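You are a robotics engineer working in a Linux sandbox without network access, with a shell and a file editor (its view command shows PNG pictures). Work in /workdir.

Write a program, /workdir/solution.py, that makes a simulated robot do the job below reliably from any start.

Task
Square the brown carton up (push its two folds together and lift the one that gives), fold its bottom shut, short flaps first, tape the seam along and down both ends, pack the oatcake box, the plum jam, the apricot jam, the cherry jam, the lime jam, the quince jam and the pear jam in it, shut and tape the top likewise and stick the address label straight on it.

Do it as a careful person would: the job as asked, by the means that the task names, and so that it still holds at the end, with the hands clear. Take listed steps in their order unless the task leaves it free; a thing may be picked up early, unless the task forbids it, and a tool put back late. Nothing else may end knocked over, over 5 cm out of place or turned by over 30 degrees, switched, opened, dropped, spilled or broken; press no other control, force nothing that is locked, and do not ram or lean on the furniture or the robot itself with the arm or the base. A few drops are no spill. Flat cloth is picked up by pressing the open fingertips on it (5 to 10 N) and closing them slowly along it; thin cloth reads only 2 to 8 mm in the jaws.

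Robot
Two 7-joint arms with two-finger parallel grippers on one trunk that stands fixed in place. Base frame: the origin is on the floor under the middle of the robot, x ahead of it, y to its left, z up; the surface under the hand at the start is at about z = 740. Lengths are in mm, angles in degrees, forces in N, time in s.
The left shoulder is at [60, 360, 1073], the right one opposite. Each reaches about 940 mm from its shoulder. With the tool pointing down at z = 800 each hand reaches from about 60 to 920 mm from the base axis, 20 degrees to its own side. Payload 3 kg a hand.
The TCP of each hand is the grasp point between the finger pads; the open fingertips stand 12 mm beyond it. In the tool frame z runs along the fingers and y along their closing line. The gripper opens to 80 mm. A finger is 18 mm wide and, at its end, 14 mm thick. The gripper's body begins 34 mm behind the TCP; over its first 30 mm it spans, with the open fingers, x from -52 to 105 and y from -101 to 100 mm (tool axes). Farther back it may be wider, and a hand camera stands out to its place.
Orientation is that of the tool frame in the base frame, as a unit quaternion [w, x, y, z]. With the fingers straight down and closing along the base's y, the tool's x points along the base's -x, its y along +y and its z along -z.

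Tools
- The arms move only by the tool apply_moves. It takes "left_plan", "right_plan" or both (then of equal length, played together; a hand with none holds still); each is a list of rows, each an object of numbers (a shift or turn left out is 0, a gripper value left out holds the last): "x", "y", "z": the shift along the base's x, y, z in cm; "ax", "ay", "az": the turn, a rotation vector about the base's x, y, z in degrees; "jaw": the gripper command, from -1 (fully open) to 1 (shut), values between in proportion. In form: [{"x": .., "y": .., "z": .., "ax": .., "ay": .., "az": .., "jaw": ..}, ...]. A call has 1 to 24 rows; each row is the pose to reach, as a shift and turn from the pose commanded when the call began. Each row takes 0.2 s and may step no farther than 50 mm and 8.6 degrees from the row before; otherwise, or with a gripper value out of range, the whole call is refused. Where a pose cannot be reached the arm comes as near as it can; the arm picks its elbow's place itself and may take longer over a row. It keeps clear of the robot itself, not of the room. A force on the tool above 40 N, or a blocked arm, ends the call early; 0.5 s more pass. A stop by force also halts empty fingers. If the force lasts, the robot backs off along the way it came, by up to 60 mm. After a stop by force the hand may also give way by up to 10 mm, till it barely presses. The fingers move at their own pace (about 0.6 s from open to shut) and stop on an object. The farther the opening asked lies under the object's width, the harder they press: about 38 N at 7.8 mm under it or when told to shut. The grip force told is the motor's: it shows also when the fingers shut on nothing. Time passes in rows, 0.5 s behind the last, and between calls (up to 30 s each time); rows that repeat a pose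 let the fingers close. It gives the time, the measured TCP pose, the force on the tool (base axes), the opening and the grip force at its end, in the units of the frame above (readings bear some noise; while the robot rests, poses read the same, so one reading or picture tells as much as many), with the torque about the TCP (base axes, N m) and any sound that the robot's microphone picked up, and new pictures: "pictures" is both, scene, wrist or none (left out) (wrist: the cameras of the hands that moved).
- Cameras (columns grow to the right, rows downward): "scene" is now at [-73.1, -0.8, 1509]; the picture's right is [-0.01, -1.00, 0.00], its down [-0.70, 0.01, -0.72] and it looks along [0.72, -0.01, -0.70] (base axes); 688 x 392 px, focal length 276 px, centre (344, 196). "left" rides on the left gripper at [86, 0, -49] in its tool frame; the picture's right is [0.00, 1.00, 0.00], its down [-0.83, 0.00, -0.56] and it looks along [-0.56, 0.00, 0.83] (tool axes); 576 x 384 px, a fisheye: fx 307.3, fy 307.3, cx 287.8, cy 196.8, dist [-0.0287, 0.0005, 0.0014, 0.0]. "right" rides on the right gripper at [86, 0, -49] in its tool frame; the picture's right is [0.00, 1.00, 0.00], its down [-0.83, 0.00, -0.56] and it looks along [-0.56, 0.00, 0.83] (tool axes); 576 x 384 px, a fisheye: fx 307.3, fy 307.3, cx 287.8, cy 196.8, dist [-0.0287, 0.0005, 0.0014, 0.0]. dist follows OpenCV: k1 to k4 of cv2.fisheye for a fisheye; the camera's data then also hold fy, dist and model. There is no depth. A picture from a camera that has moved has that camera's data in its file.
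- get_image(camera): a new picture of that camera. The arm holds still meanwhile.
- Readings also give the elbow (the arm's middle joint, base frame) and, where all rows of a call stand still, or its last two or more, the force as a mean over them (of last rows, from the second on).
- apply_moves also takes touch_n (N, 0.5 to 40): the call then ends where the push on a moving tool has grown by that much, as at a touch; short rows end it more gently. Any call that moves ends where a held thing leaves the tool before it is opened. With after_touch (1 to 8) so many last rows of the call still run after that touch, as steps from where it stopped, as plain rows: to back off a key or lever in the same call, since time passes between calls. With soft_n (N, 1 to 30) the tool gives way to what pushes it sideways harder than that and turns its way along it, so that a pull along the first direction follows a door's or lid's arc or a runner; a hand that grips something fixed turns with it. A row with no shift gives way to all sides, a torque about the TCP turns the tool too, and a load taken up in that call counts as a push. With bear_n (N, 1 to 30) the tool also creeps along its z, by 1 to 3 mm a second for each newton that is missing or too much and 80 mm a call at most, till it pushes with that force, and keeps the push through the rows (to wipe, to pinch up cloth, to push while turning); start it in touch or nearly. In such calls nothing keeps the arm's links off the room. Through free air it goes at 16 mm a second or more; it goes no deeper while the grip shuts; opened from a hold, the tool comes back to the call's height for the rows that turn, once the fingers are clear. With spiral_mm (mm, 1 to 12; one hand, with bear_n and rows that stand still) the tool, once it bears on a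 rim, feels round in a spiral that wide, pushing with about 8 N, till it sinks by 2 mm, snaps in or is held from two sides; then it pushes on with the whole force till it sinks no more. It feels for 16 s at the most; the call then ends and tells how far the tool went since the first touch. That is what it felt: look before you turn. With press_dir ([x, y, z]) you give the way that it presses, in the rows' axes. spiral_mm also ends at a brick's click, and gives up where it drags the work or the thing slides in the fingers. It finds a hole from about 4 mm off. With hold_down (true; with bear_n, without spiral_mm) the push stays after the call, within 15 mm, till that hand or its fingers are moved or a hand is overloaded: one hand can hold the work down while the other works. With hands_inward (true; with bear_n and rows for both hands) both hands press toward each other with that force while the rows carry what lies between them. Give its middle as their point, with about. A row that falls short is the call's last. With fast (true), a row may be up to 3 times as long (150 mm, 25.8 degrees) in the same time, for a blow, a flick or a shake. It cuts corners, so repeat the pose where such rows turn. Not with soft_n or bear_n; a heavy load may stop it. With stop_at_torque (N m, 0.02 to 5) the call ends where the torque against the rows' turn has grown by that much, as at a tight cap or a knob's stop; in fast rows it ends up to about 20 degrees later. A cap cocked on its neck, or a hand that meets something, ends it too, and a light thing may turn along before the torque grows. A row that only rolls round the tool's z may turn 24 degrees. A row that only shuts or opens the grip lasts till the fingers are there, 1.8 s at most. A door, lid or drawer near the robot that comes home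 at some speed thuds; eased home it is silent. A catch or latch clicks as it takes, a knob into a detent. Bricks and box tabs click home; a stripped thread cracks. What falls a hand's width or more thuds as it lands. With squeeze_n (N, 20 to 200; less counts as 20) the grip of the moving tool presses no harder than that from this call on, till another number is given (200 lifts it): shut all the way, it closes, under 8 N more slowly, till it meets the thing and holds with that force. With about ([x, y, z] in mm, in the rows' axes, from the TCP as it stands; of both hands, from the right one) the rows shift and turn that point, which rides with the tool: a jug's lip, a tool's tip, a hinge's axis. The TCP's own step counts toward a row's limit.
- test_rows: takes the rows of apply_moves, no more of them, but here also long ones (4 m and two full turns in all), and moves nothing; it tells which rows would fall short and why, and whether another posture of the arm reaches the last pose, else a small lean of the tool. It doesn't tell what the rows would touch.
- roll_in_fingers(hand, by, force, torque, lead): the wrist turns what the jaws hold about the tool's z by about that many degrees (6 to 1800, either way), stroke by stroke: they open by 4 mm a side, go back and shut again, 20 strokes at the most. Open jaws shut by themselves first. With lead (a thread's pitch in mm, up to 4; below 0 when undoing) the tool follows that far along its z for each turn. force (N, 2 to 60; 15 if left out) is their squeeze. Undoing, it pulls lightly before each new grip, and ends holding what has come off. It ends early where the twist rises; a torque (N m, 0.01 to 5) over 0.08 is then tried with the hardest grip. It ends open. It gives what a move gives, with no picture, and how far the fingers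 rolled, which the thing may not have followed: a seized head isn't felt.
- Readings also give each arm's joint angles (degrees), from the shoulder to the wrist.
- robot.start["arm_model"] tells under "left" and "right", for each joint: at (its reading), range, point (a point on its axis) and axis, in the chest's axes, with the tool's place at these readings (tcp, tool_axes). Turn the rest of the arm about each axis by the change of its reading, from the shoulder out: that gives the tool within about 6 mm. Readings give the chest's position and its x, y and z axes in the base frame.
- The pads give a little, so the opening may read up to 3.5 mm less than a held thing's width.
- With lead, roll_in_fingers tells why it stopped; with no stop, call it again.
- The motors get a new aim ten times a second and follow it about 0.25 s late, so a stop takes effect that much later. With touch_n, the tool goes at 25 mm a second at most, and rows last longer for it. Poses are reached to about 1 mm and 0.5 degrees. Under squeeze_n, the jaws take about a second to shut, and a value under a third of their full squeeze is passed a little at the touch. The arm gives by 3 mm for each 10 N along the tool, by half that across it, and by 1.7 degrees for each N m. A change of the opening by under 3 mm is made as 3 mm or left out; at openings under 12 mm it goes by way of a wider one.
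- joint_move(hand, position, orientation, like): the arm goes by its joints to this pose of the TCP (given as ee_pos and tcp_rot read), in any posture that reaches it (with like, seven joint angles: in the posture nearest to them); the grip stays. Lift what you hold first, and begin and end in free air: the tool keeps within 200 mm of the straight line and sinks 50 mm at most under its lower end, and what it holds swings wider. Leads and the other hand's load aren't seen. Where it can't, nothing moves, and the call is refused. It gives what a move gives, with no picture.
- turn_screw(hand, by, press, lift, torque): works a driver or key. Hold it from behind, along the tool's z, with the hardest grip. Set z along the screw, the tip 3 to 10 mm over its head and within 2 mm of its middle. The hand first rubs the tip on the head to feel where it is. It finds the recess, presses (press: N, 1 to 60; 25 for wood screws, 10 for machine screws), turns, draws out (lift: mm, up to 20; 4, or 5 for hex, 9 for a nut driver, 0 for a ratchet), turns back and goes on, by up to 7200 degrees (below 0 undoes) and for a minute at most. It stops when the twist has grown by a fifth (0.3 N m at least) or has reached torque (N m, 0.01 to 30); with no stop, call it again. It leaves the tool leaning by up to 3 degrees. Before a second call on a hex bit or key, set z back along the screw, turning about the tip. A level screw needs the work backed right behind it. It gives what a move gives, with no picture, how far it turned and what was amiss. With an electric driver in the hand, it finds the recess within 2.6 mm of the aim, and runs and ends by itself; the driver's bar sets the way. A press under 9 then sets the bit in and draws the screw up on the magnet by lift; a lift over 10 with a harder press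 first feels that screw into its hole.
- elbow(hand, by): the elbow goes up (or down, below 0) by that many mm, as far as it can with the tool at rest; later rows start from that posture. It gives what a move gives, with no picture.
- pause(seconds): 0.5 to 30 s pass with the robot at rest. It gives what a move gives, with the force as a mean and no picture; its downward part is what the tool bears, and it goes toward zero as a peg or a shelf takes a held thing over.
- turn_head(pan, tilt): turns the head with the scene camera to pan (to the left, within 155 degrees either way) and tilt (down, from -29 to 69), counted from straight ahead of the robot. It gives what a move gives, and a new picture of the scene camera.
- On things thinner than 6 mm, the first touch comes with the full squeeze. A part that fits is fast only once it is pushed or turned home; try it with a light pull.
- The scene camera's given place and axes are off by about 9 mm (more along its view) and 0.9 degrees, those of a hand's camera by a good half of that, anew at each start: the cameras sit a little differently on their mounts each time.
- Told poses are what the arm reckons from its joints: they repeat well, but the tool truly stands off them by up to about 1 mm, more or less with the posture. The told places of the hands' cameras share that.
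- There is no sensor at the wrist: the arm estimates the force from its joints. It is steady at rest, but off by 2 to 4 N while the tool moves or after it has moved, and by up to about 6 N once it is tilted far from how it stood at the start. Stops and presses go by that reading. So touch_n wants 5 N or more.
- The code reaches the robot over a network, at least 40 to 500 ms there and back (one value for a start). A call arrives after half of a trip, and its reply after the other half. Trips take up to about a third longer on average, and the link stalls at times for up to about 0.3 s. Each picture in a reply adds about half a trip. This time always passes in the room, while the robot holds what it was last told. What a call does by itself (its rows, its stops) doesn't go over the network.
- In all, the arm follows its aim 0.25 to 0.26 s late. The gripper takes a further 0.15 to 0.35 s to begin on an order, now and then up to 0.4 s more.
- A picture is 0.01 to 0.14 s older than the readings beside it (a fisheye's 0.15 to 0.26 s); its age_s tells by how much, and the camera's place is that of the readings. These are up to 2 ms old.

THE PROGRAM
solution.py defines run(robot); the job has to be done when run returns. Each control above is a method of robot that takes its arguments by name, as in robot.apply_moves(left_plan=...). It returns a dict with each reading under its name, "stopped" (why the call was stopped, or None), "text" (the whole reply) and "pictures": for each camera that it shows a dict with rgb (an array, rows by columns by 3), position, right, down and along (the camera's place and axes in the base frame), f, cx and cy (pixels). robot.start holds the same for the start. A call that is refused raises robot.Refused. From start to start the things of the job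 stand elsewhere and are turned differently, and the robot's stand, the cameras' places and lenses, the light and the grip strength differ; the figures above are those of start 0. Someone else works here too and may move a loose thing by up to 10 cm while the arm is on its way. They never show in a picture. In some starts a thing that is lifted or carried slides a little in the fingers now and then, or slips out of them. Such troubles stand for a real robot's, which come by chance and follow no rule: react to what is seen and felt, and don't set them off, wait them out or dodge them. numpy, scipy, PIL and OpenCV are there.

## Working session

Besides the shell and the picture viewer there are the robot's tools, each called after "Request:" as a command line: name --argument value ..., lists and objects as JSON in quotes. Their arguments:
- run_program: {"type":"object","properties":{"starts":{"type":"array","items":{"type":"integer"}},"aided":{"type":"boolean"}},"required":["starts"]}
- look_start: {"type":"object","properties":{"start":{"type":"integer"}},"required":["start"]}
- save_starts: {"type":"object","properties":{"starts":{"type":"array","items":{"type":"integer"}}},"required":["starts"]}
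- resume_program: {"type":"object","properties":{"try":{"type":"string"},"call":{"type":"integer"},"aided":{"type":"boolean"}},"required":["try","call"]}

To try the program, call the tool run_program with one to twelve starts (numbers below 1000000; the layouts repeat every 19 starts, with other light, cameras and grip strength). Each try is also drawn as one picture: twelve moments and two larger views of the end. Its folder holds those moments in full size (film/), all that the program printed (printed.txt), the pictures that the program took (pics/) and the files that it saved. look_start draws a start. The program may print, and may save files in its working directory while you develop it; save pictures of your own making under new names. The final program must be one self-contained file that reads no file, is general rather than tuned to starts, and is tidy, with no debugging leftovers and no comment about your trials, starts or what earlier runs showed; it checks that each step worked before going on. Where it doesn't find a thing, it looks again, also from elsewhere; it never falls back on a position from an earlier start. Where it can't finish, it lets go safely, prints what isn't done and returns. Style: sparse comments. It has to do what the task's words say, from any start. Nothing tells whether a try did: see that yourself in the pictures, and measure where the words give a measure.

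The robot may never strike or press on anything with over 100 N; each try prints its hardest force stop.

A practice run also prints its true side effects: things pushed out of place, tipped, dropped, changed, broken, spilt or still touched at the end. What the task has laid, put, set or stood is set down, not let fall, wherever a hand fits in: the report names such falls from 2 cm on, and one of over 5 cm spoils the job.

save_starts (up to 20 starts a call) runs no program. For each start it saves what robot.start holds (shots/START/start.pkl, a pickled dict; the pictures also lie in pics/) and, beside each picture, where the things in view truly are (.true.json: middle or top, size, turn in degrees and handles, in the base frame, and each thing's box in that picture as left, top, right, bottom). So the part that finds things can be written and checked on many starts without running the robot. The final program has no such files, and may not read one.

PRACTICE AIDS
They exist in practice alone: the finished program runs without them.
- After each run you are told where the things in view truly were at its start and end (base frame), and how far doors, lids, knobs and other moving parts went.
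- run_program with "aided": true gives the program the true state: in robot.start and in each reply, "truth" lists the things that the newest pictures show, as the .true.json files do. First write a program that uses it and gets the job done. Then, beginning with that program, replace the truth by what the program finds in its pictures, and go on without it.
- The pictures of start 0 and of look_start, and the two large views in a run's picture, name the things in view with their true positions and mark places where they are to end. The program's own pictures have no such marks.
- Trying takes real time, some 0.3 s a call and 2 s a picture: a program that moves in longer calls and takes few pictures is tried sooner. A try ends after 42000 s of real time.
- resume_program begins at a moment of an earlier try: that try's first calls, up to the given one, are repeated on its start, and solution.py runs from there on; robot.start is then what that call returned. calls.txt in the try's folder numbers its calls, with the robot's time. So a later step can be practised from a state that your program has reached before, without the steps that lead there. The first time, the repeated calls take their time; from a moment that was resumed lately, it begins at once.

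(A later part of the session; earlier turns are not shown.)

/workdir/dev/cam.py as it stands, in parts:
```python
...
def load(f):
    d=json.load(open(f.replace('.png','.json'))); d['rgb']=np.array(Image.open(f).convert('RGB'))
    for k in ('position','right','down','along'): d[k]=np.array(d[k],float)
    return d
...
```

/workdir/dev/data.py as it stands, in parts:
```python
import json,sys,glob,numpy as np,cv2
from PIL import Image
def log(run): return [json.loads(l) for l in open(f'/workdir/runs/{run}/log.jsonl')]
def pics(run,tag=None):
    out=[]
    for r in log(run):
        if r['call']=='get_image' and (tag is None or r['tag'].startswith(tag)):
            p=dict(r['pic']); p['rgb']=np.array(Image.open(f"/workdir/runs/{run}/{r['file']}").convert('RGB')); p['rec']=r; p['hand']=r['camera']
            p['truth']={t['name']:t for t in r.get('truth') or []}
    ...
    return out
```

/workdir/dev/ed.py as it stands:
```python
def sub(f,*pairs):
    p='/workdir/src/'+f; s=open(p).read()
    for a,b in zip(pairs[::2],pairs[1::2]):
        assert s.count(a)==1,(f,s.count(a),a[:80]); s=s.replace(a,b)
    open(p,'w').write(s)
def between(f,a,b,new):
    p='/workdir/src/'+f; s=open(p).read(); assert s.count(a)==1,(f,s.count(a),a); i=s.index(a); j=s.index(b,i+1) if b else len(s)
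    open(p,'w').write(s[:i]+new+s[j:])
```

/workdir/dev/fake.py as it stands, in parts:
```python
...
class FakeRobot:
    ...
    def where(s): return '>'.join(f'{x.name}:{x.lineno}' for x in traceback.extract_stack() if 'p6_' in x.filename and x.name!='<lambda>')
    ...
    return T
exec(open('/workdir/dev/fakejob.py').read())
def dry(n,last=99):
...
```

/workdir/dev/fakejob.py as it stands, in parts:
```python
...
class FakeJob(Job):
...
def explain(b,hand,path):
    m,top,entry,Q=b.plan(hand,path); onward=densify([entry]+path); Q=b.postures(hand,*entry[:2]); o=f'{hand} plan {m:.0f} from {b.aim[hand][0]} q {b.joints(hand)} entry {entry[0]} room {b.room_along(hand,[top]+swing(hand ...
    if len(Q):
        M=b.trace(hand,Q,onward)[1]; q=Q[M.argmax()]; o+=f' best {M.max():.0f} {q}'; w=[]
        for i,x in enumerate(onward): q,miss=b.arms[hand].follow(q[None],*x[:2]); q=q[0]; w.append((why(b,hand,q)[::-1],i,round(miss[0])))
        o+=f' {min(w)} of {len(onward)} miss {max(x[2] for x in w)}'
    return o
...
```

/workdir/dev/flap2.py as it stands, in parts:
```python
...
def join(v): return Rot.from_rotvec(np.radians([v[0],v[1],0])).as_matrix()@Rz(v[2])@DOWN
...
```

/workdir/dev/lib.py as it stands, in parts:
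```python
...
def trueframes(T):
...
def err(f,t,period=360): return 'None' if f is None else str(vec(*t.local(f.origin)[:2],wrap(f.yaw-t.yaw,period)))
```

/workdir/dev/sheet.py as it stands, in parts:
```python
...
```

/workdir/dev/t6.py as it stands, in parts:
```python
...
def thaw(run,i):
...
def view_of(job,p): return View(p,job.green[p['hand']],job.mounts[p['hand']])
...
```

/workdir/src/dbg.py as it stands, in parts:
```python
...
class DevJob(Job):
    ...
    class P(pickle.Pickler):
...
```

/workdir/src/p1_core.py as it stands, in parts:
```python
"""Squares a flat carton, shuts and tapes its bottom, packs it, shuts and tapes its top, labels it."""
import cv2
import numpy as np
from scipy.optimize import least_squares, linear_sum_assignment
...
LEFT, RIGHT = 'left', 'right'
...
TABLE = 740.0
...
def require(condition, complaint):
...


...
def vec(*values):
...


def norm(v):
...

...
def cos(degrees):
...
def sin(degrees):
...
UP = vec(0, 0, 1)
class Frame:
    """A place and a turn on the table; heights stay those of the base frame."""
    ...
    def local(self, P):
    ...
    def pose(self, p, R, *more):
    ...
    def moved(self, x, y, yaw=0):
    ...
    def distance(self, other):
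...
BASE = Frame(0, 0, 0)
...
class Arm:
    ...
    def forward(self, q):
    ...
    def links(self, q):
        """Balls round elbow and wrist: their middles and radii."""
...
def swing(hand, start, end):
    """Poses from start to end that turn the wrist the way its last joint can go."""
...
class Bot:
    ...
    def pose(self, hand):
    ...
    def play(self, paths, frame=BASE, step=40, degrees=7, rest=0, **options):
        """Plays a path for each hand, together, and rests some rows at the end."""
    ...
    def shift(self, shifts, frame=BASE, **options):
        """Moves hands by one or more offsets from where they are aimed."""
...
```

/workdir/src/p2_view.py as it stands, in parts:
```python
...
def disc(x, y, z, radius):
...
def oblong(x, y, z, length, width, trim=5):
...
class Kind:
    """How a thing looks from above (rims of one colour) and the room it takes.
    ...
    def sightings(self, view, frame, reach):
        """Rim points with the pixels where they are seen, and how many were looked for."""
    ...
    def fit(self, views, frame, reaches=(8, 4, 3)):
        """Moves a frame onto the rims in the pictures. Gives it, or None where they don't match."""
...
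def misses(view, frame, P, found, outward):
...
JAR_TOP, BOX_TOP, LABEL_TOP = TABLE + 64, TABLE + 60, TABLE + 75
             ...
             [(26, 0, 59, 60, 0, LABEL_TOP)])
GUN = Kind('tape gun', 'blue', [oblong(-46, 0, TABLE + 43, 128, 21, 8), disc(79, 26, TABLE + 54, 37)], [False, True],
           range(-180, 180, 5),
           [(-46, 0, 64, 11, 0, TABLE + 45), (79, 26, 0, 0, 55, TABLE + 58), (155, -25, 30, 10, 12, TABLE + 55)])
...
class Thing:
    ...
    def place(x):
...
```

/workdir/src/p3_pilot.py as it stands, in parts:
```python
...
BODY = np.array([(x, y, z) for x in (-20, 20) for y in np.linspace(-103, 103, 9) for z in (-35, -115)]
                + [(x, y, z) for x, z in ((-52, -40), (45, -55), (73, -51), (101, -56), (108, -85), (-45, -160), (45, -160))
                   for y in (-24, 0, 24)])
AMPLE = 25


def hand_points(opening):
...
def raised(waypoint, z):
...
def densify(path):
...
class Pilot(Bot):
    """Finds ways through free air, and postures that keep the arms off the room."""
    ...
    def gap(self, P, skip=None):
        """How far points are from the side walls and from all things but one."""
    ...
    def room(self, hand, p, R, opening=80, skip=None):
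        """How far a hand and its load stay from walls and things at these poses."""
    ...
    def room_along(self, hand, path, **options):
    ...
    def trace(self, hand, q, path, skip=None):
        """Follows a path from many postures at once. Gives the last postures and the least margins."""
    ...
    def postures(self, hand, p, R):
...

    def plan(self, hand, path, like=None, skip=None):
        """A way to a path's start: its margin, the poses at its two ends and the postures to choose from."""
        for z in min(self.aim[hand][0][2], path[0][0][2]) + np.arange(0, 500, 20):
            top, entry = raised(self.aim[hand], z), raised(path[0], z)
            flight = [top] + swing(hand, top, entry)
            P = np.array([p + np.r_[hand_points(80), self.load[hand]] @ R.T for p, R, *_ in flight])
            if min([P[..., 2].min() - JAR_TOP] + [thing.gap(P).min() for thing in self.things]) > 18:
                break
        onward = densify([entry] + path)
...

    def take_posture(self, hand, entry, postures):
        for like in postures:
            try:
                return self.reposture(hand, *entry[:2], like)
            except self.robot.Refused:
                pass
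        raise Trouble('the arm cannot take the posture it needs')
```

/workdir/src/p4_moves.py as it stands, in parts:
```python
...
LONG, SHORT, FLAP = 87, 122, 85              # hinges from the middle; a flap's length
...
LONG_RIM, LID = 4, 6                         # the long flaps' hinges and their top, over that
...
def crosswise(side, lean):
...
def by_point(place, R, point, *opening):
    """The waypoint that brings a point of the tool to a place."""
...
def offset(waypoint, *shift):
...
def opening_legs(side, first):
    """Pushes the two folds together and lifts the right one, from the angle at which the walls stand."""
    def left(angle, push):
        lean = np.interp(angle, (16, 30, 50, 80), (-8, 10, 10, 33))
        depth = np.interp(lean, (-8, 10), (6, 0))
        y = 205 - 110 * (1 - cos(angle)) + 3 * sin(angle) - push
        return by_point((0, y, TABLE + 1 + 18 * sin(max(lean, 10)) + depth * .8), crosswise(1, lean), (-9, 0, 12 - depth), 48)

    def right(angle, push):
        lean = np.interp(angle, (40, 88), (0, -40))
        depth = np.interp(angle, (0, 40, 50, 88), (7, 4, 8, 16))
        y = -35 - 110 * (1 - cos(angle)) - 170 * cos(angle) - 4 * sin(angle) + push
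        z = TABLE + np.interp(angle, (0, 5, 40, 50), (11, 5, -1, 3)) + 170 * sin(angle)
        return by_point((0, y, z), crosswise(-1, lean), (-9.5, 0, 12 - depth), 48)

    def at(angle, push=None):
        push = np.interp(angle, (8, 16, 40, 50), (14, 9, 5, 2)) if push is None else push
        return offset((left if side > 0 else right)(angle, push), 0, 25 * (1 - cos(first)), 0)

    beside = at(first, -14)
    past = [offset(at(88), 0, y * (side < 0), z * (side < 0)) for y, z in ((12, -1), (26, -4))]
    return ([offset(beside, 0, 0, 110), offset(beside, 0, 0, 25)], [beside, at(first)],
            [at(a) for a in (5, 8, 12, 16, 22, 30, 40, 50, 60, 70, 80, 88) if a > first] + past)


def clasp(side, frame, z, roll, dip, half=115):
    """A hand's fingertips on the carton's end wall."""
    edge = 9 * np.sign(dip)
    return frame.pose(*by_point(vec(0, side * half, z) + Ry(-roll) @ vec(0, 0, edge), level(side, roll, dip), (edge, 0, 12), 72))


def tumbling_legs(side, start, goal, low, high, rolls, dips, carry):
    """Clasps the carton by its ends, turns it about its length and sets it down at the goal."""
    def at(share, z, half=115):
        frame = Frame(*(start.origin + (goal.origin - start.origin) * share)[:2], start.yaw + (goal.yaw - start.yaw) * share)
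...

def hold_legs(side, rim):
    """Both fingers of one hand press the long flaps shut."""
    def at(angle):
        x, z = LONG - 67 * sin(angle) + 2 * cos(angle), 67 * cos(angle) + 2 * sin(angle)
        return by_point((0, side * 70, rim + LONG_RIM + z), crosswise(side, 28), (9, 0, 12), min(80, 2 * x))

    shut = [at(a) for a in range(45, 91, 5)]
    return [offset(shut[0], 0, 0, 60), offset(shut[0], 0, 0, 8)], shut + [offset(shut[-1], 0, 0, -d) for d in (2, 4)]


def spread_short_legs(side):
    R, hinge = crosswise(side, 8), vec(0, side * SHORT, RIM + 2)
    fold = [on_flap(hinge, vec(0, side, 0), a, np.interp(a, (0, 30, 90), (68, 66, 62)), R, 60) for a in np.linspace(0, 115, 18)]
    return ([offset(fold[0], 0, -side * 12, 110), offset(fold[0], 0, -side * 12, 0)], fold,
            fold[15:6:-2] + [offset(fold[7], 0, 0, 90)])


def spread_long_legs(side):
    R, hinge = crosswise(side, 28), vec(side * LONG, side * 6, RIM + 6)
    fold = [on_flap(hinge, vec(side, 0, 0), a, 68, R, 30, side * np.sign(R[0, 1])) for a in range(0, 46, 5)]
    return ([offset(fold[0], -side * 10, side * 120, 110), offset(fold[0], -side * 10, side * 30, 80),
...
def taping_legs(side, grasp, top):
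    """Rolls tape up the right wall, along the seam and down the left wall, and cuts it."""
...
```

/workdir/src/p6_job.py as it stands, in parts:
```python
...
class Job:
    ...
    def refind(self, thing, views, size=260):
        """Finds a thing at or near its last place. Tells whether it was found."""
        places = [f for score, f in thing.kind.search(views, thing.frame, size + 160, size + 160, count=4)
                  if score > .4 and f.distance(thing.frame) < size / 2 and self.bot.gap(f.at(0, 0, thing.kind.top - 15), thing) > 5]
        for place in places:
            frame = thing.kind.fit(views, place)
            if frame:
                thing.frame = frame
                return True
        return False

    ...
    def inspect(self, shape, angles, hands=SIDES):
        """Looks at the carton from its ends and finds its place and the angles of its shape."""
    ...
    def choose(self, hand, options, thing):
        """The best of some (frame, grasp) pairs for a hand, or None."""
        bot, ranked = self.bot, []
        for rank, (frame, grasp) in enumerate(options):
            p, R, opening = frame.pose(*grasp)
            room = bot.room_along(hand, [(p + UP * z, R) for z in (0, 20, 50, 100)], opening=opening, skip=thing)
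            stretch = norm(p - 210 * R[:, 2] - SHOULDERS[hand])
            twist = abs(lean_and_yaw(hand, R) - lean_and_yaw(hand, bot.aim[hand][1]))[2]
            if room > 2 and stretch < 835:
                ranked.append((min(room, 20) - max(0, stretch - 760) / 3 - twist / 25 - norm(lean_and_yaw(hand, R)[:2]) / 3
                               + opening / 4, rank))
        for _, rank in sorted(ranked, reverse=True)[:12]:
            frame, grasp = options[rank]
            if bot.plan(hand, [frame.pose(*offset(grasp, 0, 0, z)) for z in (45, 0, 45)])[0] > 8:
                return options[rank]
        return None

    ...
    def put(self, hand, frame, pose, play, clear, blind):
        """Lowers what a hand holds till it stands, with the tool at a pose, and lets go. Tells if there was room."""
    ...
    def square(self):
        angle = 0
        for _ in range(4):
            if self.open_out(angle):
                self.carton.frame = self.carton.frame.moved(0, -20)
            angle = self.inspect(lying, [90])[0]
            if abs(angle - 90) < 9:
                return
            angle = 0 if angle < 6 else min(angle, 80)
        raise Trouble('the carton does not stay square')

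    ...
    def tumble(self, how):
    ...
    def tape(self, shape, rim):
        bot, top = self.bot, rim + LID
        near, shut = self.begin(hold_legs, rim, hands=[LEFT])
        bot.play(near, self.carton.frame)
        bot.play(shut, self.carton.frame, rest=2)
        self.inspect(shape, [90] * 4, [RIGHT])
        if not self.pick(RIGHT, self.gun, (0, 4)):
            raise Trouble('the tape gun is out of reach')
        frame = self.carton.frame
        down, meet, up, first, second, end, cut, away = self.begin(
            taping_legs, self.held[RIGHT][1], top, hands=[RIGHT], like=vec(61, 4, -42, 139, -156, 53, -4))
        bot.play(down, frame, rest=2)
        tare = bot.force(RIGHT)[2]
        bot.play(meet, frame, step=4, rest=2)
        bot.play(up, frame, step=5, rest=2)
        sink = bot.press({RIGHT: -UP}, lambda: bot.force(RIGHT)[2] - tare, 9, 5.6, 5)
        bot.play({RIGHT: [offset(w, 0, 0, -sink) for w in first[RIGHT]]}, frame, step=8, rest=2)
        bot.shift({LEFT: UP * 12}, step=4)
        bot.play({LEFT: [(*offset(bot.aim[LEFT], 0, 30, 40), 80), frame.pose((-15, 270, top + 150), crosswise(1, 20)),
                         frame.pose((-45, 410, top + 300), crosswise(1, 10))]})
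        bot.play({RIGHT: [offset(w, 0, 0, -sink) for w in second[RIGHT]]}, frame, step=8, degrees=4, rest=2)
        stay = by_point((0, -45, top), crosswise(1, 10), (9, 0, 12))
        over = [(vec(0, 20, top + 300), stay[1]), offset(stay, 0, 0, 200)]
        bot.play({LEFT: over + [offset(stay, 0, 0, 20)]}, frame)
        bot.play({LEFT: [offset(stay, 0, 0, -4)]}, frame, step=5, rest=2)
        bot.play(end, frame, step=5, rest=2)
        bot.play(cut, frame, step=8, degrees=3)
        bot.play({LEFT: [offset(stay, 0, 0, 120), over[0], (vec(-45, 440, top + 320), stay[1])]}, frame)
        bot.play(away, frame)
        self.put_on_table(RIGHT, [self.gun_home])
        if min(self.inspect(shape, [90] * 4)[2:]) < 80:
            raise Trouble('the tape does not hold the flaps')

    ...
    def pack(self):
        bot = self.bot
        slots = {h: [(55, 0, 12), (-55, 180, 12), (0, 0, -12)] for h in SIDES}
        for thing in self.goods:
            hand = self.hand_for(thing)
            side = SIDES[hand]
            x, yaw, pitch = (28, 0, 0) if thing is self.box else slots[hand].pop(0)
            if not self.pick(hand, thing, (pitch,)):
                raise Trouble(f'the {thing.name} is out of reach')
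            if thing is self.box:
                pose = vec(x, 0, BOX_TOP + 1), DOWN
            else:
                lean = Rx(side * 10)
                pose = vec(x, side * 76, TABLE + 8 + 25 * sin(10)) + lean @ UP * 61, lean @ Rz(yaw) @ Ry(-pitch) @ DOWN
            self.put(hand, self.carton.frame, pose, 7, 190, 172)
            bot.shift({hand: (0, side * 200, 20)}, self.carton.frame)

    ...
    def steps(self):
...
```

```bash
cd /workdir/dev; python3 lg.py 069 0 999 | cut -c1-150; python3 sheet.py 3 1 '../runs/069_start0/p*right.png'
```

```text
254 joint travel:683>take_posture:698>reposture:279 l[624 65 1002]F[0 2 0]w49 r[584 -228 900]F[0 0 -1]w80 
255 apply travel:688>play:229 l[624 65 1002]F[0 2 0]w49 r[584 -228 900]F[-1 0 -1]w80 
256 get_i view:927  
257 apply shift:251>play:229 l[624 64 872]F[-8 5 20]w49 r[583 -228 901]F[-1 -1 -2]w80 
258 get_i view:927  
259 apply shift:251>play:229 l[623 64 859]F[-4 2 4]w48 r[583 -228 900]F[-1 0 -1]w80 
260 apply shift:251>play:229 l[624 64 852]F[-3 2 3]w48 r[583 -228 900]F[-1 0 -1]w80 
261 apply shift:251>play:229 l[623 64 847]F[-6 1 6]w48 r[583 -228 900]F[-1 0 -1]w80 
262 apply shift:251>play:229 l[623 64 840]F[-4 2 4]w48 r[583 -228 900]F[-1 0 -1]w80 
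263 apply shift:251>play:229 l[623 63 835]F[-5 0 5]w48 r[583 -228 900]F[-1 0 -1]w80 
264 apply shift:251>play:229 l[623 63 832]F[-5 0 11]w48 r[583 -228 900]F[-1 1 -1]w80 
265 apply shift:251>play:229 l[624 62 832]F[-9 1 22]w48 r[583 -228 901]F[-1 1 -1]w80 
266 get_i view:927  
```

View /workdir/v/a.png

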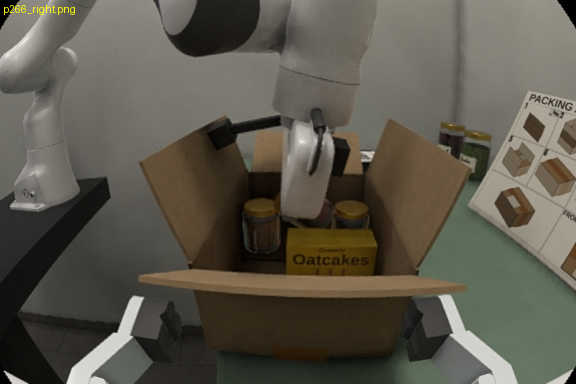

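```bash
cd /workdir/dev; python3 - <<'P'
from lib import *
F=Frame(614.5,0,-7.8)
for p in pics('069_start0'):
    print(p['rec']['n'],[(n[:12],F.local(vec(*t['centre'])),t.get('tilt'),t.get('yaw')) for n,t in p['truth'].items() if n[:4] in('plum','apri','cher','oatc') or n in('brown carton','brown carton left wall')])
P
python3 sheet.py 2 1 '../runs/069_start0/p256*' '../runs/069_start0/p258*'
```

```text
256 [('brown carton', array([ 84.7,   4.5, 792. ]), 90, -97.0), ('oatcake box', array([ 28.1,   4.9, 774. ]), 0, -6.0), ('plum jam', array([ 44. ,  72.7, 779. ]), 0, 87.0), ('apricot jam', array([-54.5,  70.2, 779. ]), 0, -172.0), ('cherry jam', array([  1. ,  69.8, 974. ]), 9, 131.0), ('brown carton', array([ -4.4, 124.5, 792. ]), None, None)]
258 [('brown carton', array([ 84.7,   4.5, 792. ]), 90, -97.0), ('oatcake box', array([ 28.1,   4.9, 774. ]), 0, -6.0), ('plum jam', array([ 45.2,  71.8, 779. ]), 0, 88.0), ('apricot jam', array([-54.5,  70.2, 779. ]), 0, -172.0), ('cherry jam', array([  2.2,  68.9, 844. ]), 9, 131.0), ('brown carton', array([ -4.4, 124.5, 792. ]), None, None)]
266 [('brown carton', array([103.2,   2. , 792. ]), 90, -102.0), ('oatcake box', array([ 47.1,   6.4, 773. ]), 0, -11.0), ('plum jam', array([ 81.5,  71.7, 779. ]), 0, 87.0), ('apricot jam', array([-38.6,  79.5, 779. ]), 0, 175.0), ('cherry jam', array([ 18.7,  66.1, 813. ]), 51, 112.0), ('brown carton', array([ 25.1, 129.6, 792. ]), None, None)]
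```

View /workdir/v/a.png

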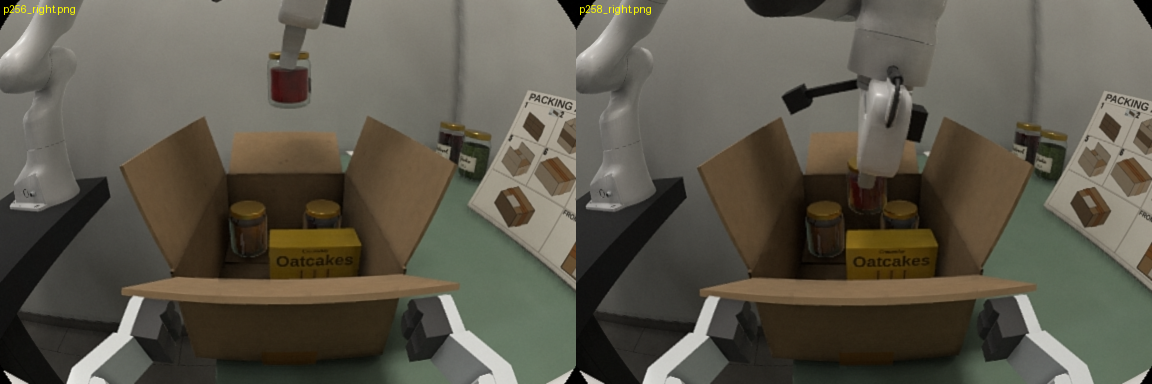

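```bash
cd /workdir/dev; cat > t7.py <<'P'
from t6 import *
data=[]
for run in ('068_start0','068_start3','067_start7','066_start0'):
    job=thaw(run,1); TT={}
    for p in pics(run):
        TT.update(p['truth'])
        if p['hand']=='right' and 'blue tape gun' in TT and p['rec']['n']<156:
            v=view_of(job,p); g=trueframes(TT)['blue tape gun']; data.append((run,p['rec']['n'],v,g))
def model(x): return Kind('g','blue',[oblong((x[0]+x[1])/2,0,TABLE+x[3],x[1]-x[0],x[2],7),disc(x[4],x[5],TABLE+x[6],x[7])],[False,True],GUN.yaws,GUN.blocks)
x=vec(-112,22,21,43,79,26,54,36)
for it in range(3):
    K=model(x); S=[]
    for run,n,v,g in data:
        (P,f,o),due=K.sightings(v,g,5)
        if len(P)>10: S.append((run,v,g,[int(np.abs(K.P-q).sum(1).argmin()) for q in P],f,o))
    runs=sorted({s[0] for s in S})
    def res(y):
        K=model(y); d=dict(zip(runs,y[8:].reshape(-1,3)))
        return np.concatenate([misses(v,g.moved(*d[r]),K.P[i],f,o) for r,v,g,i,f,o in S]+[y[8:]*8])
    r=least_squares(res,np.r_[x,np.zeros(3*len(runs))],loss='cauchy'); x=r.x[:8]; print(len(S),r.x,np.median(abs(r.fun)))
for K in (GUN,model(x)):
  print([(n,err(K.fit([v],g.moved(3,2,1)),g)) for run,n,v,g in data if n>100])
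P
python3 t7.py
```

```text
Traceback (most recent call last):
  File "/workdir/dev/t7.py", line 20, in <module>
    r=least_squares(res,np.r_[x,np.zeros(3*len(runs))],loss='cauchy'); x=r.x[:8]; print(len(S),r.x,np.median(abs(r.fun)))
  File "/workdir/dev/t7.py", line 19, in res
    return np.concatenate([misses(v,g.moved(*d[r]),K.P[i],f,o) for r,v,g,i,f,o in S]+[y[8:]*8])
                                                   ~~~^^^
IndexError: index 88 is out of bounds for axis 0 with size 88
```

```bash
cd /workdir/dev; python3 - <<'P'
s=open('t7.py').read()
s=s.replace("def model(x): return Kind('g','blue',[oblong((x[0]+x[1])/2,0,TABLE+x[3],x[1]-x[0],x[2],7),","def hd(x):\n    P,N=oblong(0,0,0,130,21,7); return P*((x[1]-x[0])/130,x[2]/21,1)+((x[0]+x[1])/2,0,TABLE+x[3]),N\ndef model(x): return Kind('g','blue',[hd(x),")
open('t7.py','w').write(s)
P
python3 t7.py
```

```text
43 [-109.8   21.2   21.1   43.7   79.1   27.1   54.9   36.7    0.    -0.4   -0.    -0.    -1.8    0.    -0.3    0.2   -0.     0.1    0.6    0.6] 0.260496028932277
43 [-109.9   21.2   21.1   43.7   79.1   27.2   55.    36.8    0.    -0.4   -0.    -0.    -1.8   -0.    -0.3    0.2   -0.     0.1    0.7    0.6] 0.2690705661733384
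43 [-109.9   21.2   21.1   43.7   79.    27.2   55.    36.8    0.    -0.4   -0.    -0.    -1.8   -0.    -0.3    0.2   -0.     0.1    0.6    0.6] 0.26557857299195337
[(101, '[ 0.8  2.9 -1. ]'), (113, '[-0.   5.4 -2.8]'), (121, '[-1.2 10.3 -6.1]'), (126, '[ 2.5 -0.   1.2]'), (129, '[4.8 0.6 0.2]'), (133, '[2.6 0.3 0.1]'), (105, '[-1.   8.2 -3.5]'), (112, '[-1.4 10.9 -5.2]'), (124, '[1.1 2.8 0.4]'), (132, '[ 2.4 -1.9  3.7]'), (137, '[  9.  -14.2  13.3]'), (140, '[5.  0.6 0.5]'), (144, '[4.8 0.8 0.6]'), (147, '[1.1 1.  1. ]'), (150, '[5.2 0.7 0.5]'), (154, '[4.6 0.5 0.5]'), (101, 'None'), (115, '[  5.1 -10.6   8.8]'), (117, '[-2.9 13.7 -8.9]')]
[(101, '[-2.  10.1 -6.8]'), (113, '[ 1.  -0.9  1.1]'), (121, '[-1.   4.7 -2.7]'), (126, '[1.1 0.1 0.5]'), (129, '[0.7 0.5 0.1]'), (133, '[-1.3  0.2  0.1]'), (105, '[-2.8 10.7 -6. ]'), (112, '[-3.6 14.9 -8.8]'), (124, '[-3.3 14.3 -8.6]'), (132, '[-1.9  6.  -2.8]'), (137, '[0.1 0.6 1.1]'), (140, '[0.6 0.6 0.5]'), (144, '[0.6 0.7 0.5]'), (147, '[-0.3  0.4  0.6]'), (150, '[0.9 0.7 0.5]'), (154, '[0.5 0.6 0.5]'), (101, 'None'), (115, '[ -4.1  38.9 -26.8]'), (117, '[ -5.   29.3 -20.5]')]
```

```bash
cd /workdir/dev; python3 - <<'P'
from ed import *
sub('p2_view.py',"[oblong(-46, 0, TABLE + 43, 128, 21, 8), disc(79, 26, TABLE + 54, 37)]","[oblong(-44.4, 0, TABLE + 43.7, 131, 21, 7), disc(79, 27, TABLE + 55, 37)]")
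between('p3_pilot.py','    def plan(self','    def take_posture','''    def apart(self, hand, p, R):
        """How far a hand and its load stay from the other arm at these poses."""
        other = LEFT if hand == RIGHT else RIGHT
        balls, radii = self.arms[other].links(self.joints(other)[None])
        tcp, axes = self.pose(other)
        balls, radii = np.r_[balls[0], tcp + BODY[::3] @ axes.T], np.r_[radii, [25] * len(BODY[::3])]
        P = p[..., None, :] + np.r_[BODY[::2], self.load[hand]] @ R.swapaxes(-1, -2)
        return (np.linalg.norm(P[..., None, :] - balls, axis=-1) - radii).min((-1, -2))

    def plan(self, hand, path, like=None, skip=None):
        """A way to a path's start. It goes straight if the arm can do the whole path after that,
        else along an arc into a better posture, else by the joints into one of some postures."""
        for z in min(self.aim[hand][0][2], path[0][0][2]) + np.arange(0, 500, 20):
            top, entry = raised(self.aim[hand], z), raised(path[0], z)
            flight = [top] + swing(hand, top, entry)
            P = np.array([p + np.r_[hand_points(80), self.load[hand]] @ R.T for p, R, *_ in flight])
            if min([P[..., 2].min() - JAR_TOP] + [thing.gap(P).min() for thing in self.things]) > 18:
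                break
        onward = densify([entry] + path)
        q, _ = self.trace(hand, self.joints(hand)[None], densify([self.aim[hand], top]))

        def judge(flight):
            there, margin = self.trace(hand, q, flight)
            margin = min(margin[0], self.trace(hand, there, onward, skip)[1][0], self.room_along(hand, flight) + 10)
            return margin if like is None or norm(there - like) < 40 else min(margin, 0)

        straight = Way(judge(flight), top, entry, [], [])
        Q = self.postures(hand, *entry[:2]) if straight.margin < AMPLE else []
        if not len(Q):
            return straight
        between = q + (Q - q) * np.linspace(0, 1, 11)[1:, None, None]
        margins = self.trace(hand, Q, onward, skip)[1]
        for joints in between[:-1]:
            p, R, _, _ = self.arms[hand].forward(joints)
            margins = np.min([margins, self.margin(hand, joints) + 10, self.room(hand, p, R) + 10,
                              self.apart(hand, p, R), p[:, 2] - min(top[0][2], entry[0][2]) + 75], 0)
        merit = np.minimum(margins, 2 * AMPLE) - (.04 * np.linalg.norm(Q - q, axis=1) if like is None
                                                  else .25 * np.linalg.norm(Q - like, axis=1))
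        best = np.argsort(-merit)[:5]
        if margins[best[0]] < straight.margin + 3:
            return straight
        for k in best:
            arc = densify([top] + list(zip(*self.arms[hand].forward(between[:, k])[:2])))
            margin = min(judge(arc), margins[k])
            if margin > min(AMPLE, margins[best[0]] - 6):
                return Way(margin, top, entry, arc, [])
        return Way(margins[best[0]], top, entry, [], Q[best])

    def travel(self, paths, frame=BASE, like=None, skip=None):
        """Brings each hand to the start of its path, in a posture that can do the rest."""
        paths = {h: [frame.pose(*w) for w in path] for h, path in paths.items()}
        ways = {}
        for h, path in paths.items():
            way = ways[h] = self.plan(h, path, like, skip)
            require(way.margin > -5, 'no safe way for the arm')
            if way.arc:
                self.play({h: way.arc})
            elif len(way.postures):
                self.glide({h: way.top})
                self.take_posture(h, way.entry, way.postures)
        self.glide({h: way.top for h, way in ways.items() if not way.arc and not len(way.postures)})
        flights = {h: [(*w, *way.entry[2:]) for w in swing(h, self.aim[h], way.entry)] + paths[h][:1] for h, way in ways.items()}
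        self.play(flights, step=47, degrees=8)

    def glide(self, goals):
        if any(norm(w[0] - self.aim[h][0]) > 3 for h, w in goals.items()):
            self.play({h: [w] for h, w in goals.items()})

''')
sub('p3_pilot.py','AMPLE = 25\n',"AMPLE = 25\nWay = namedtuple('Way', 'margin top entry arc postures')\n")
sub('p1_core.py','import cv2\n','from collections import namedtuple\n\nimport cv2\n')
sub('p6_job.py','for z in (45, 0, 45)])[0] > 8','for z in (45, 0, 45)]).margin > 8',
'''            frame = thing.kind.fit(views, place)
''','''            near = place.distance(thing.frame) < 15 and thing.kind is GUN
            frame = thing.kind.fit(views, thing.frame if near else place)
''',
'[(55, 0, 12), (-55, 180, 12), (0, 0, -12)]','[(54, 0, 20), (-54, 180, 20), (0, 0, -12)]',
'pose = vec(x, side * 76, TABLE + 8 + 25 * sin(10)) + lean @ UP * 61, lean','pose = vec(x, side * (79 if x else 72), TABLE + 8 + 25 * sin(10)) + lean @ UP * (self.held[hand][1][0][2] - TABLE), lean',
'self.put(hand, self.carton.frame, pose, 7, 190, 172)',"require(self.put(hand, self.carton.frame, pose, 7, 190, 120), 'no room in the carton')",
'if abs(angle - 90) < 9','if abs(angle - 90) < 14',
'''        bot, top = self.bot, rim + LID
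''','''        bot, top = self.bot, rim + LID
        if self.carton.frame.distance(self.work) > 10 or abs(self.carton.frame.yaw - self.work.yaw) > 2.5:
            self.tumble(dict(low=rim - 20, high=rim - 20, rolls=(0, 0), dips=(12, 12), carry=rim - 20))
            self.inspect(shape, [87, 87, 45, 45])
''')
s=open('fakejob.py').read().replace("m,top,entry,Q=b.plan(hand,path)","m,top,entry,_,Q=b.plan(hand,path)"); open('fakejob.py','w').write(s)
P
export OMP_NUM_THREADS=1; time python3 fake.py 0 3 1 2 2>&1 | cut -c1-320
```

```text
0: t=915 calls=334 jm=15 moved=6 hands 6 shut:312
    hands 9 spread:357
    hands 5 spread:358
3: t=913 calls=337 jm=8 moved=7 hands 6 shut:312
    links -1 left tape:341
    links -16 left tape:342
    links -16 left tape:345
    hands 9 spread:357
    hands 5 spread:358
1: t=902 calls=324 jm=13 moved=5 links -3 left square:248>open_out:263
    hands 6 shut:312
    hands 9 spread:357
    hands 5 spread:358
2: t=992 calls=354 jm=19 moved=7 hands 6 shut:312
    hands 9 spread:357
    hands 5 spread:358
real	0m44.175s
user	1m22.222s
sys	0m0.178s
```

```bash
cd /workdir/dev; cat >> fakejob.py <<'P'
if os.environ.get('V'):
  _t2=Pilot.travel
  def travel2(b,paths,frame=BASE,like=None,skip=None):
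    for h,p in paths.items():
        w=b.plan(h,[frame.pose(*x) for x in p],like,skip)
        if w.arc or len(w.postures):
            import lib; A=lib.AMPLE; lib.AMPLE=-999; m0=b.plan(h,[frame.pose(*x) for x in p],None,skip).margin; lib.AMPLE=A
            print(h[0],'arc' if w.arc else 'JM ',b.robot.where()[-40:],'%.0f->%.0f'%(m0,w.margin),b.joints(h).round(),w.postures[0].round() if len(w.postures) else len(w.arc))
    return _t2(b,paths,frame,like,skip)
  Pilot.travel=travel2
P
export OMP_NUM_THREADS=1; V=1 python3 fake.py 0 2>&1 | cut -c1-200 | sed 's/\.\([] ]\)/\1/g; s/  */ /g'
```

```text
0: t=915 calls=334 jm=15 moved=6 hands 6 shut:312
 hands 9 spread:357
 hands 5 spread:358
l JM make_room:213>put_on_table:163>put:143 7->30 [ -5 34 16 99 -12 48 -106] [ -1 46 -11 74 9 60 -193]
r JM make_room:213>put_on_table:163>put:143 11->36 [ -22 16 24 129 -11 37 -156] [ -2 31 -10 104 7 46 -181]
l arc shut:298>inspect:87 34->34 [-22 31 19 103 65 94 108] 31
r arc shut:298>inspect:87 50->50 [ -6 21 -1 115 76 95 102] 31
r JM tape:327>begin:242 -12->41 [ 2 48 -6 79 6 54 -16] [ 2 -17 16 140 -143 37 -21]
l JM tape:348>inspect:87 21->53 [ -51 1 40 92 9 91 -106] [-108 -23 109 112 39 67 -110]
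l JM pack:368>pick:120 15->37 [-132 -12 137 113 25 60 -101] [-150 -74 114 71 66 74 -34]
l JM pack:375>put:143 -65->50 [-149 -71 112 71 64 77 -34] [-10 43 56 86 -37 71 48]
l JM pack:368>pick:120 -3->28 [-39 31 63 105 -31 64 31] [-25 42 25 104 -39 21 25]
l JM pack:368>pick:120 2->35 [ -33 19 50 106 -19 85 -158] [ -26 23 17 131 -15 16 -177]
r JM pack:368>pick:120 -3->29 [-43 3 52 123 14 53 -86] [-20 33 7 111 28 29 -83]
r JM pack:375>put:143 14->31 [-20 28 6 112 27 33 -81] [-123 -23 148 106 -11 43 38]
r JM pack:368>pick:120 -34->29 [-130 -7 140 125 -17 33 26] [-135 -32 134 134 64 12 -25]
r JM pack:368>pick:120 -399->35 [-116 -12 126 114 5 81 -168] [ -48 20 38 141 -43 15 -151]
r JM pack:375>put:143 -66->54 [ -59 14 52 143 -29 18 -162] [ 8 29 25 88 -13 82 41]
r JM tape:327>begin:242 12->33 [-9 48 8 79 -8 54 -9] [ 7 -9 14 145 -147 50 -15]
l arc stick_label:382 19->52 [-36 12 45 115 6 56 -88] 12
l JM stick_label:393 -78->41 [ -5 28 3 107 -83 -0 -9] [ -25 38 52 106 23 39 -184]
```

```bash
cd /workdir/dev; python3 - <<'P'
from ed import *
sub('p3_pilot.py','''        merit = np.minimum(margins, 2 * AMPLE) - (.04 * np.linalg.norm(Q - q, axis=1) if like is None
                                                  else .25 * np.linalg.norm(Q - like, axis=1))
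''','''        merit = np.minimum(margins, 2 * AMPLE) - .1 * np.maximum(abs(Q[:, [0, 2]]) - 70, 0).sum(1) - (
            .08 * np.linalg.norm(Q - q, axis=1) if like is None else .25 * np.linalg.norm(Q - like, axis=1))
''','AMPLE = 25','AMPLE = 20')
P
cat > t8.py <<'P'
from fake import *
def rnd(q): return ' '.join('%d'%v for v in np.ravel(q))
class Stop(Exception): pass
def upto(n,cond):
    r=FakeRobot(n); job=FakeJob(r); r.job=job; job.n=n; ob=job.begin
    def begin(legs,*a,**k):
        if cond(legs,a): job.args=a; raise Stop
        return ob(legs,*a,**k)
    job.begin=begin
    try:
        for name,step in job.steps(): step()
    except Stop: return job
if __name__=='__main__':
  job=upto(3,lambda l,a:l is taping_legs); b=job.bot; h=RIGHT
  path=[job.carton.frame.pose(*w) for w in sum(taping_legs(-1,*job.args),[])]
  like=vec(61, 4, -42, 139, -156, 53, -4)
  w=b.plan(h,path,like,job.carton); print('q',rnd(b.joints(h)),w.margin,w.top[0],w.entry[0],len(w.arc),[rnd(q) for q in w.postures])
  q,_=b.trace(h,b.joints(h)[None],densify([b.aim[h],w.top])); onward=densify([w.entry]+path)
  fl=swing(h,w.top,w.entry); t,m=b.trace(h,q,fl); print('straight',rnd(t),m,b.trace(h,t,onward,job.carton)[1])
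  for Q in w.postures[:3]:
    bt=q+(Q-q)*np.linspace(0,1,11)[1:,None]; p,R,_,_=b.arms[h].forward(bt); arc=densify([w.top]+list(zip(p,R)))
    t,m=b.trace(h,q,arc); print('arc',rnd(t),m,b.trace(h,t,onward,job.carton)[1],b.room_along(h,arc),b.apart(h,p,R).min())
  for a,r in zip(p,R): print(a,r[:,2])
  Q=b.postures(h,*w.entry[:2]); M=b.trace(h,Q,onward,job.carton)[1]
  for k in np.argsort(-M)[:40:3]: print(rnd(Q[k]),round(M[k]))
P
export OMP_NUM_THREADS=1; python3 t8.py
```

```text
q 1 52 -3 69 3 57 -1 41.01415168304922 [ 817.7 -372.2  857. ] [ 600.4 -211.4 1178.6] 0 ['2 -17 16 140 -142 37 -21', '3 -17 15 140 -142 37 -21', '0 -17 19 139 -142 36 -20', '-3 -18 21 139 -142 36 -19', '6 -17 12 140 -142 38 -22']
straight 111 61 -100 150 3 -33 -118 [-679.4] [-1050.2]
arc 38 -18 -17 141 -141 43 -30 [66.8] [-8.2] 59.1874255371576 142.50325429556406
arc 38 -18 -17 141 -141 43 -30 [66.8] [-8.3] 59.1874255371576 142.89815196329994
arc 37 -18 -17 141 -141 43 -30 [66.8] [-7.9] 59.1874255371576 141.2454368146073
[ 808.8 -381.7  898.3] [ 0.  -0.2 -1. ]
[ 800.2 -384.8  942.5] [ 0.1 -0.3 -0.9]
[ 790.8 -380.8  988.2] [ 0.2 -0.5 -0.9]
[ 779.1 -369.3 1033.7] [ 0.4 -0.6 -0.7]
[ 763.6 -350.4 1076.9] [ 0.5 -0.6 -0.6]
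[ 742.8 -325.3 1115.4] [ 0.7 -0.6 -0.5]
[ 715.8 -295.9 1146.7] [ 0.8 -0.5 -0.3]
[ 682.3 -264.9 1168.6] [ 0.9 -0.4 -0.2]
[ 643.3 -235.6 1179.4] [ 1.  -0.2 -0.1]
[ 600.4 -211.4 1178.6] [ 1.  -0.1 -0. ]
-11 -19 29 139 -142 34 -16 44
-3 -18 21 139 -142 36 -19 43
3 -17 15 140 -142 37 -21 40
9 -17 9 140 -142 38 -23 31
18 -17 1 140 -141 40 -25 19
-26 -23 43 138 -144 31 -10 16
23 -17 -3 140 -141 41 -26 12
34 -17 -14 141 -141 43 -29 -4
43 -18 -22 141 -141 44 -32 -16
46 -19 -25 141 -141 45 -33 -22
-143 17 163 141 -141 43 -30 -35
57 -21 -35 142 -142 47 -36 -43
68 -25 -45 143 -142 51 -40 -65
78 -32 -54 144 -143 55 -47 -89
```

```bash
cd /workdir/dev; python3 - <<'P'
from ed import *
between('p3_pilot.py','        def judge(flight):','    def travel','''        def judge(flight):
            there, margin = self.trace(hand, q, flight)
            after = self.trace(hand, there, onward, skip)[1][0]
            return (min(margin[0], self.room_along(hand, flight) + 10), there,
                    after if like is None or norm(there - like) < 120 else min(after, 0))

        during, _, after = judge(flight)
        straight = Way(min(during, after), top, entry, [], [])
        Q = self.postures(hand, *entry[:2]) if straight.margin < AMPLE else []
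        if not len(Q):
            return straight
        between = q + (Q - q) * np.linspace(0, 1, 11)[1:, None, None]
        margins = self.trace(hand, Q, onward, skip)[1]
        for joints in between[:-1]:
            p, R, _, _ = self.arms[hand].forward(joints)
            margins = np.min([margins, self.margin(hand, joints) + 10, self.room(hand, p, R) + 10,
                              self.apart(hand, p, R), p[:, 2] - min(top[0][2], entry[0][2]) + 75], 0)
        merit = (np.minimum(margins, 2 * AMPLE) - .1 * np.maximum(abs(Q[:, [0, 2]]) - 70, 0).sum(1)
                 - .08 * np.linalg.norm(Q - (q if like is None else like), axis=1))
        if like is not None:
            merit[np.linalg.norm(Q - like, axis=1) > 120] -= 100
        best = np.argsort(-merit)[:5]
        if margins[best[0]] < straight.margin + 3:
            return straight
        arc = densify([top] + list(zip(*self.arms[hand].forward(between[:, best[0]])[:2])))
        during, there, after = judge(arc)
        if during < 5 or norm(there - Q[best[0]]) > 120:
            return Way(margins[best[0]], top, entry, [], Q[best])
        return Way(margins[best[0]], top, entry, arc, Q[best] if after < min(AMPLE, margins[best[0]] - 5) else [])

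''')
sub('p3_pilot.py','''            if way.arc:
                self.play({h: way.arc})
            elif len(way.postures):
                self.glide({h: way.top})
                self.take_posture(h, way.entry, way.postures)
''','''            if way.arc or len(way.postures):
                self.play({h: way.arc or [way.top]})
            if len(way.postures):
                self.take_posture(h, way.entry, way.postures)
''','''It goes straight if the arm can do the whole path after that,
        else along an arc into a better posture, else by the joints into one of some postures."""''','''It goes straight if the arm can do the whole path after that,
        else along an arc or by the joints into a better posture."""''')
between('p4_moves.py','def hold_legs','def spread_short','''def hold_legs(side, rim):
    """Both fingers of one hand press the long flaps shut. Then it lets the tape gun pass,
    and steadies the carton on the taped end."""
    top = rim + LID

    def at(angle):
        x, z = LONG - 67 * sin(angle) + 2 * cos(angle), 67 * cos(angle) + 2 * sin(angle)
        return by_point((0, side * 70, rim + LONG_RIM + z), crosswise(side, 28), (9, 0, 12), min(80, 2 * x))

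    shut, R = [at(a) for a in range(45, 91, 5)], crosswise(side, 10)
    stay, over = by_point((0, -side * 45, top), R, (9, 0, 12)), (vec(0, side * 20, top + 300), R)
    aside = (vec(-45, side * 410, top + 300), R)
    return ([offset(shut[0], 0, 0, 60), offset(shut[0], 0, 0, 8)], shut + [offset(shut[-1], 0, 0, -d) for d in (2, 4)],
            [offset(shut[-1], 0, 0, 8)],
            [(*offset(shut[-1], 0, side * 30, 48)[:2], 80), (vec(-15, side * 270, top + 150), crosswise(side, 20)), aside],
            [over, offset(stay, 0, 0, 200), offset(stay, 0, 0, 20)], [offset(stay, 0, 0, -4)],
            [offset(stay, 0, 0, 120), over, offset(aside, 0, side * 30, 20)])


''')
sub('p6_job.py',"near, shut = self.begin(hold_legs, rim, hands=[LEFT])","near, shut, ease, aside, back, stay, leave = self.begin(hold_legs, rim, hands=[LEFT])")
between('p6_job.py',"        bot.shift({LEFT: UP * 12}, step=4)","        bot.play(away, frame)\n        self.put_on","""        bot.play(ease, frame, step=4)
        bot.play(aside, frame)
        bot.play({RIGHT: [offset(w, 0, 0, -sink) for w in second[RIGHT]]}, frame, step=8, degrees=4, rest=2)
        bot.play(back, frame)
        bot.play(stay, frame, step=5, rest=2)
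        bot.play(end, frame, step=5, rest=2)
        bot.play(cut, frame, step=8, degrees=3)
        bot.play(leave, frame)
""")
between('p4_moves.py','    beside = at(first, -14)','def clasp','''    beside = at(first, -14)
    lift = [at(a) for a in (5, 8, 12, 16, 22, 30, 40, 50, 60, 70, 80, 88) if a > first]
    lift += [offset(lift[-1], 0, y * (side < 0), z * (side < 0)) for y, z in ((12, -1), (26, -4))]
    approach = [offset(beside, 0, 0, 110), offset(beside, 0, 0, 25)], [beside, at(first)], lift
    if side > 0:
        return *approach, [offset(lift[-1], 0, y, z) for y, z in ((45, 4), (90, 60), (90, 150))], [], []

    def beyond(angle, y, z):
        return offset(lift[-1], 0, 170 * (cos(102) - cos(angle)) + y, 170 * (sin(angle) - sin(102)) + z)

    return (*approach, [], [beyond(a, 0, -9) for a in range(105, 141, 5)],
            [beyond(a, -6, 6) for a in range(130, 94, -5)] + [beyond(95, -66, 66)])


''')
P
python3 lg.py 068_start0 63 80 | cut -c1-170;  python3 lg.py 068_start3 74 91 | cut -c1-170
```

```text
63 get_i make_room:1101>look_over:1071>view:927  
63 REFIND oatcake box False moved 0.0 err [ 0. -1.  0.]
63 STEP 2 squaring the carton wall 131
64 apply begin:1141>travel:688>play:229 l[718 211 866]F[-2 1 0]w49 r[722 -245 866]F[-1 -1 -1]w50 
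65 apply square:1147>open_out:1158>play:229 l[718 212 782]F[0 2 1]w49 r[723 -244 781]F[0 -1 0]w50 
66 apply square:1147>open_out:1159>play:229 l[719 196 756]F[-3 25 4]w49 r[724 -230 756]F[0 -23 0]w50 
67 apply square:1147>open_out:1160>play:229 l[718 185 753]F[1 12 -2]w49 r[724 -223 830]F[1 -9 1]w50 
68 apply square:1147>open_out:1160>play:229 l[719 136 756]F[1 4 -2]w49 r[723 -196 905]F[2 -5 4]w50 
69 apply square:1147>open_out:1160>play:229 l[720 98 756]F[1 4 -3]w49 r[722 -149 914]F[0 -3 6]w50 
70 apply press:273>shift:251>play:229 l[720 99 756]F[1 4 -4]w49 r[722 -148 913]F[0 -3 10]w50 
71 apply press:273>shift:251>play:229 l[719 98 756]F[1 4 -4]w49 r[723 -147 911]F[-2 -2 14]w50 
72 apply press:273>shift:251>play:229 l[719 98 756]F[2 4 -4]w49 r[723 -146 909]F[-1 -1 14]w50 
73 apply open_out:1162>shift:251>play:229 l[718 188 906]F[3 0 -3]w49 r[722 -147 904]F[0 -1 6]w50 
74 apply square:1147>open_out:1165>play:229 l[718 188 906]F[2 0 -3]w49 r[722 -98 882]F[-1 -3 2]w50 
75 apply square:1147>open_out:1167>play:229 l[718 188 906]F[2 1 -3]w49 r[722 -70 866]F[0 -1 2]w50 row 9 (right hand): changed by as much as was asked
76 apply square:1147>open_out:1171>play:229 l[718 188 906]F[3 1 -2]w49 r[724 -182 925]F[0 -1 1]w50 
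77 apply open_out:1173>shift:251>play:229 l[718 188 906]F[3 1 -2]w49 r[725 -241 984]F[0 -1 1]w50 
78 apply inspect:986>travel:688>play:229 l[718 214 1030]F[1 1 -1]w80 r[723 -286 1031]F[-1 0 -1]w80 
79 get_i square:1149>inspect:987>view:927  
80 get_i square:1149>inspect:987>view:927  
80 CARTON lying 2 guess (720.6, -36.1, 0.7) [90] got (723.5, -63.0, 0.2) [81] true (723.5, -63.0, 0.2) [81] [81.4]
80 STEP 3 standing it bottom up wall 189
74 get_i make_room:1101>look_over:1071>view:927  
74 REFIND plum jam False moved 0.0 err [-0.6  1.   0. ]
74 STEP 2 squaring the carton wall 185
75 apply begin:1141>travel:688>play:229 l[687 218 866]F[0 -1 0]w48 r[694 -237 866]F[0 0 1]w48 
76 apply square:1147>open_out:1158>play:229 l[687 218 782]F[0 -1 1]w48 r[694 -238 781]F[1 0 1]w48 
77 apply square:1147>open_out:1159>play:229 l[688 202 756]F[0 23 6]w48 r[695 -223 756]F[1 -24 0]w48 
78 apply square:1147>open_out:1160>play:229 l[687 193 754]F[0 13 0]w48 r[694 -218 830]F[-1 -10 4]w48 
79 apply square:1147>open_out:1160>play:229 l[689 145 755]F[-1 6 0]w48 r[694 -190 907]F[2 -7 5]w48 
80 apply square:1147>open_out:1160>play:229 l[689 106 756]F[0 4 2]w48 r[693 -141 915]F[1 -4 7]w48 
81 apply press:273>shift:251>play:229 l[689 106 755]F[0 3 1]w48 r[692 -141 912]F[0 -2 7]w48 
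82 apply press:273>shift:251>play:229 l[688 106 755]F[0 3 0]w48 r[693 -140 910]F[0 -1 10]w48 
83 apply press:273>shift:251>play:229 l[688 106 755]F[0 2 0]w48 r[693 -139 909]F[0 -2 13]w48 
84 apply open_out:1162>shift:251>play:229 l[687 195 906]F[0 1 0]w48 r[692 -140 905]F[0 0 6]w48 
85 apply square:1147>open_out:1165>play:229 l[687 195 906]F[0 1 0]w48 r[691 -90 882]F[-1 -1 -1]w48 
86 apply square:1147>open_out:1167>play:229 l[687 195 906]F[0 0 1]w48 r[691 -65 866]F[-2 -2 1]w48 row 8 (right hand): changed by as much as was asked
87 apply square:1147>open_out:1171>play:229 l[687 195 906]F[-1 1 1]w48 r[692 -178 924]F[0 -1 0]w48 
88 apply open_out:1173>shift:251>play:229 l[687 195 906]F[0 0 2]w48 r[693 -238 985]F[-1 -2 0]w48 
89 apply inspect:986>travel:688>play:229 l[687 221 1030]F[-1 0 1]w80 r[695 -279 1030]F[-2 1 2]w80 
90 get_i square:1149>inspect:987>view:927  
91 get_i square:1149>inspect:987>view:927  
91 CARTON lying 2 guess (690.8, -29.3, 0.9) [90] got (691.5, -56.0, 0.7) [84] true (691.5, -56.0, 0.7) [84] [84.0]
91 STEP 3 standing it bottom up wall 256
```

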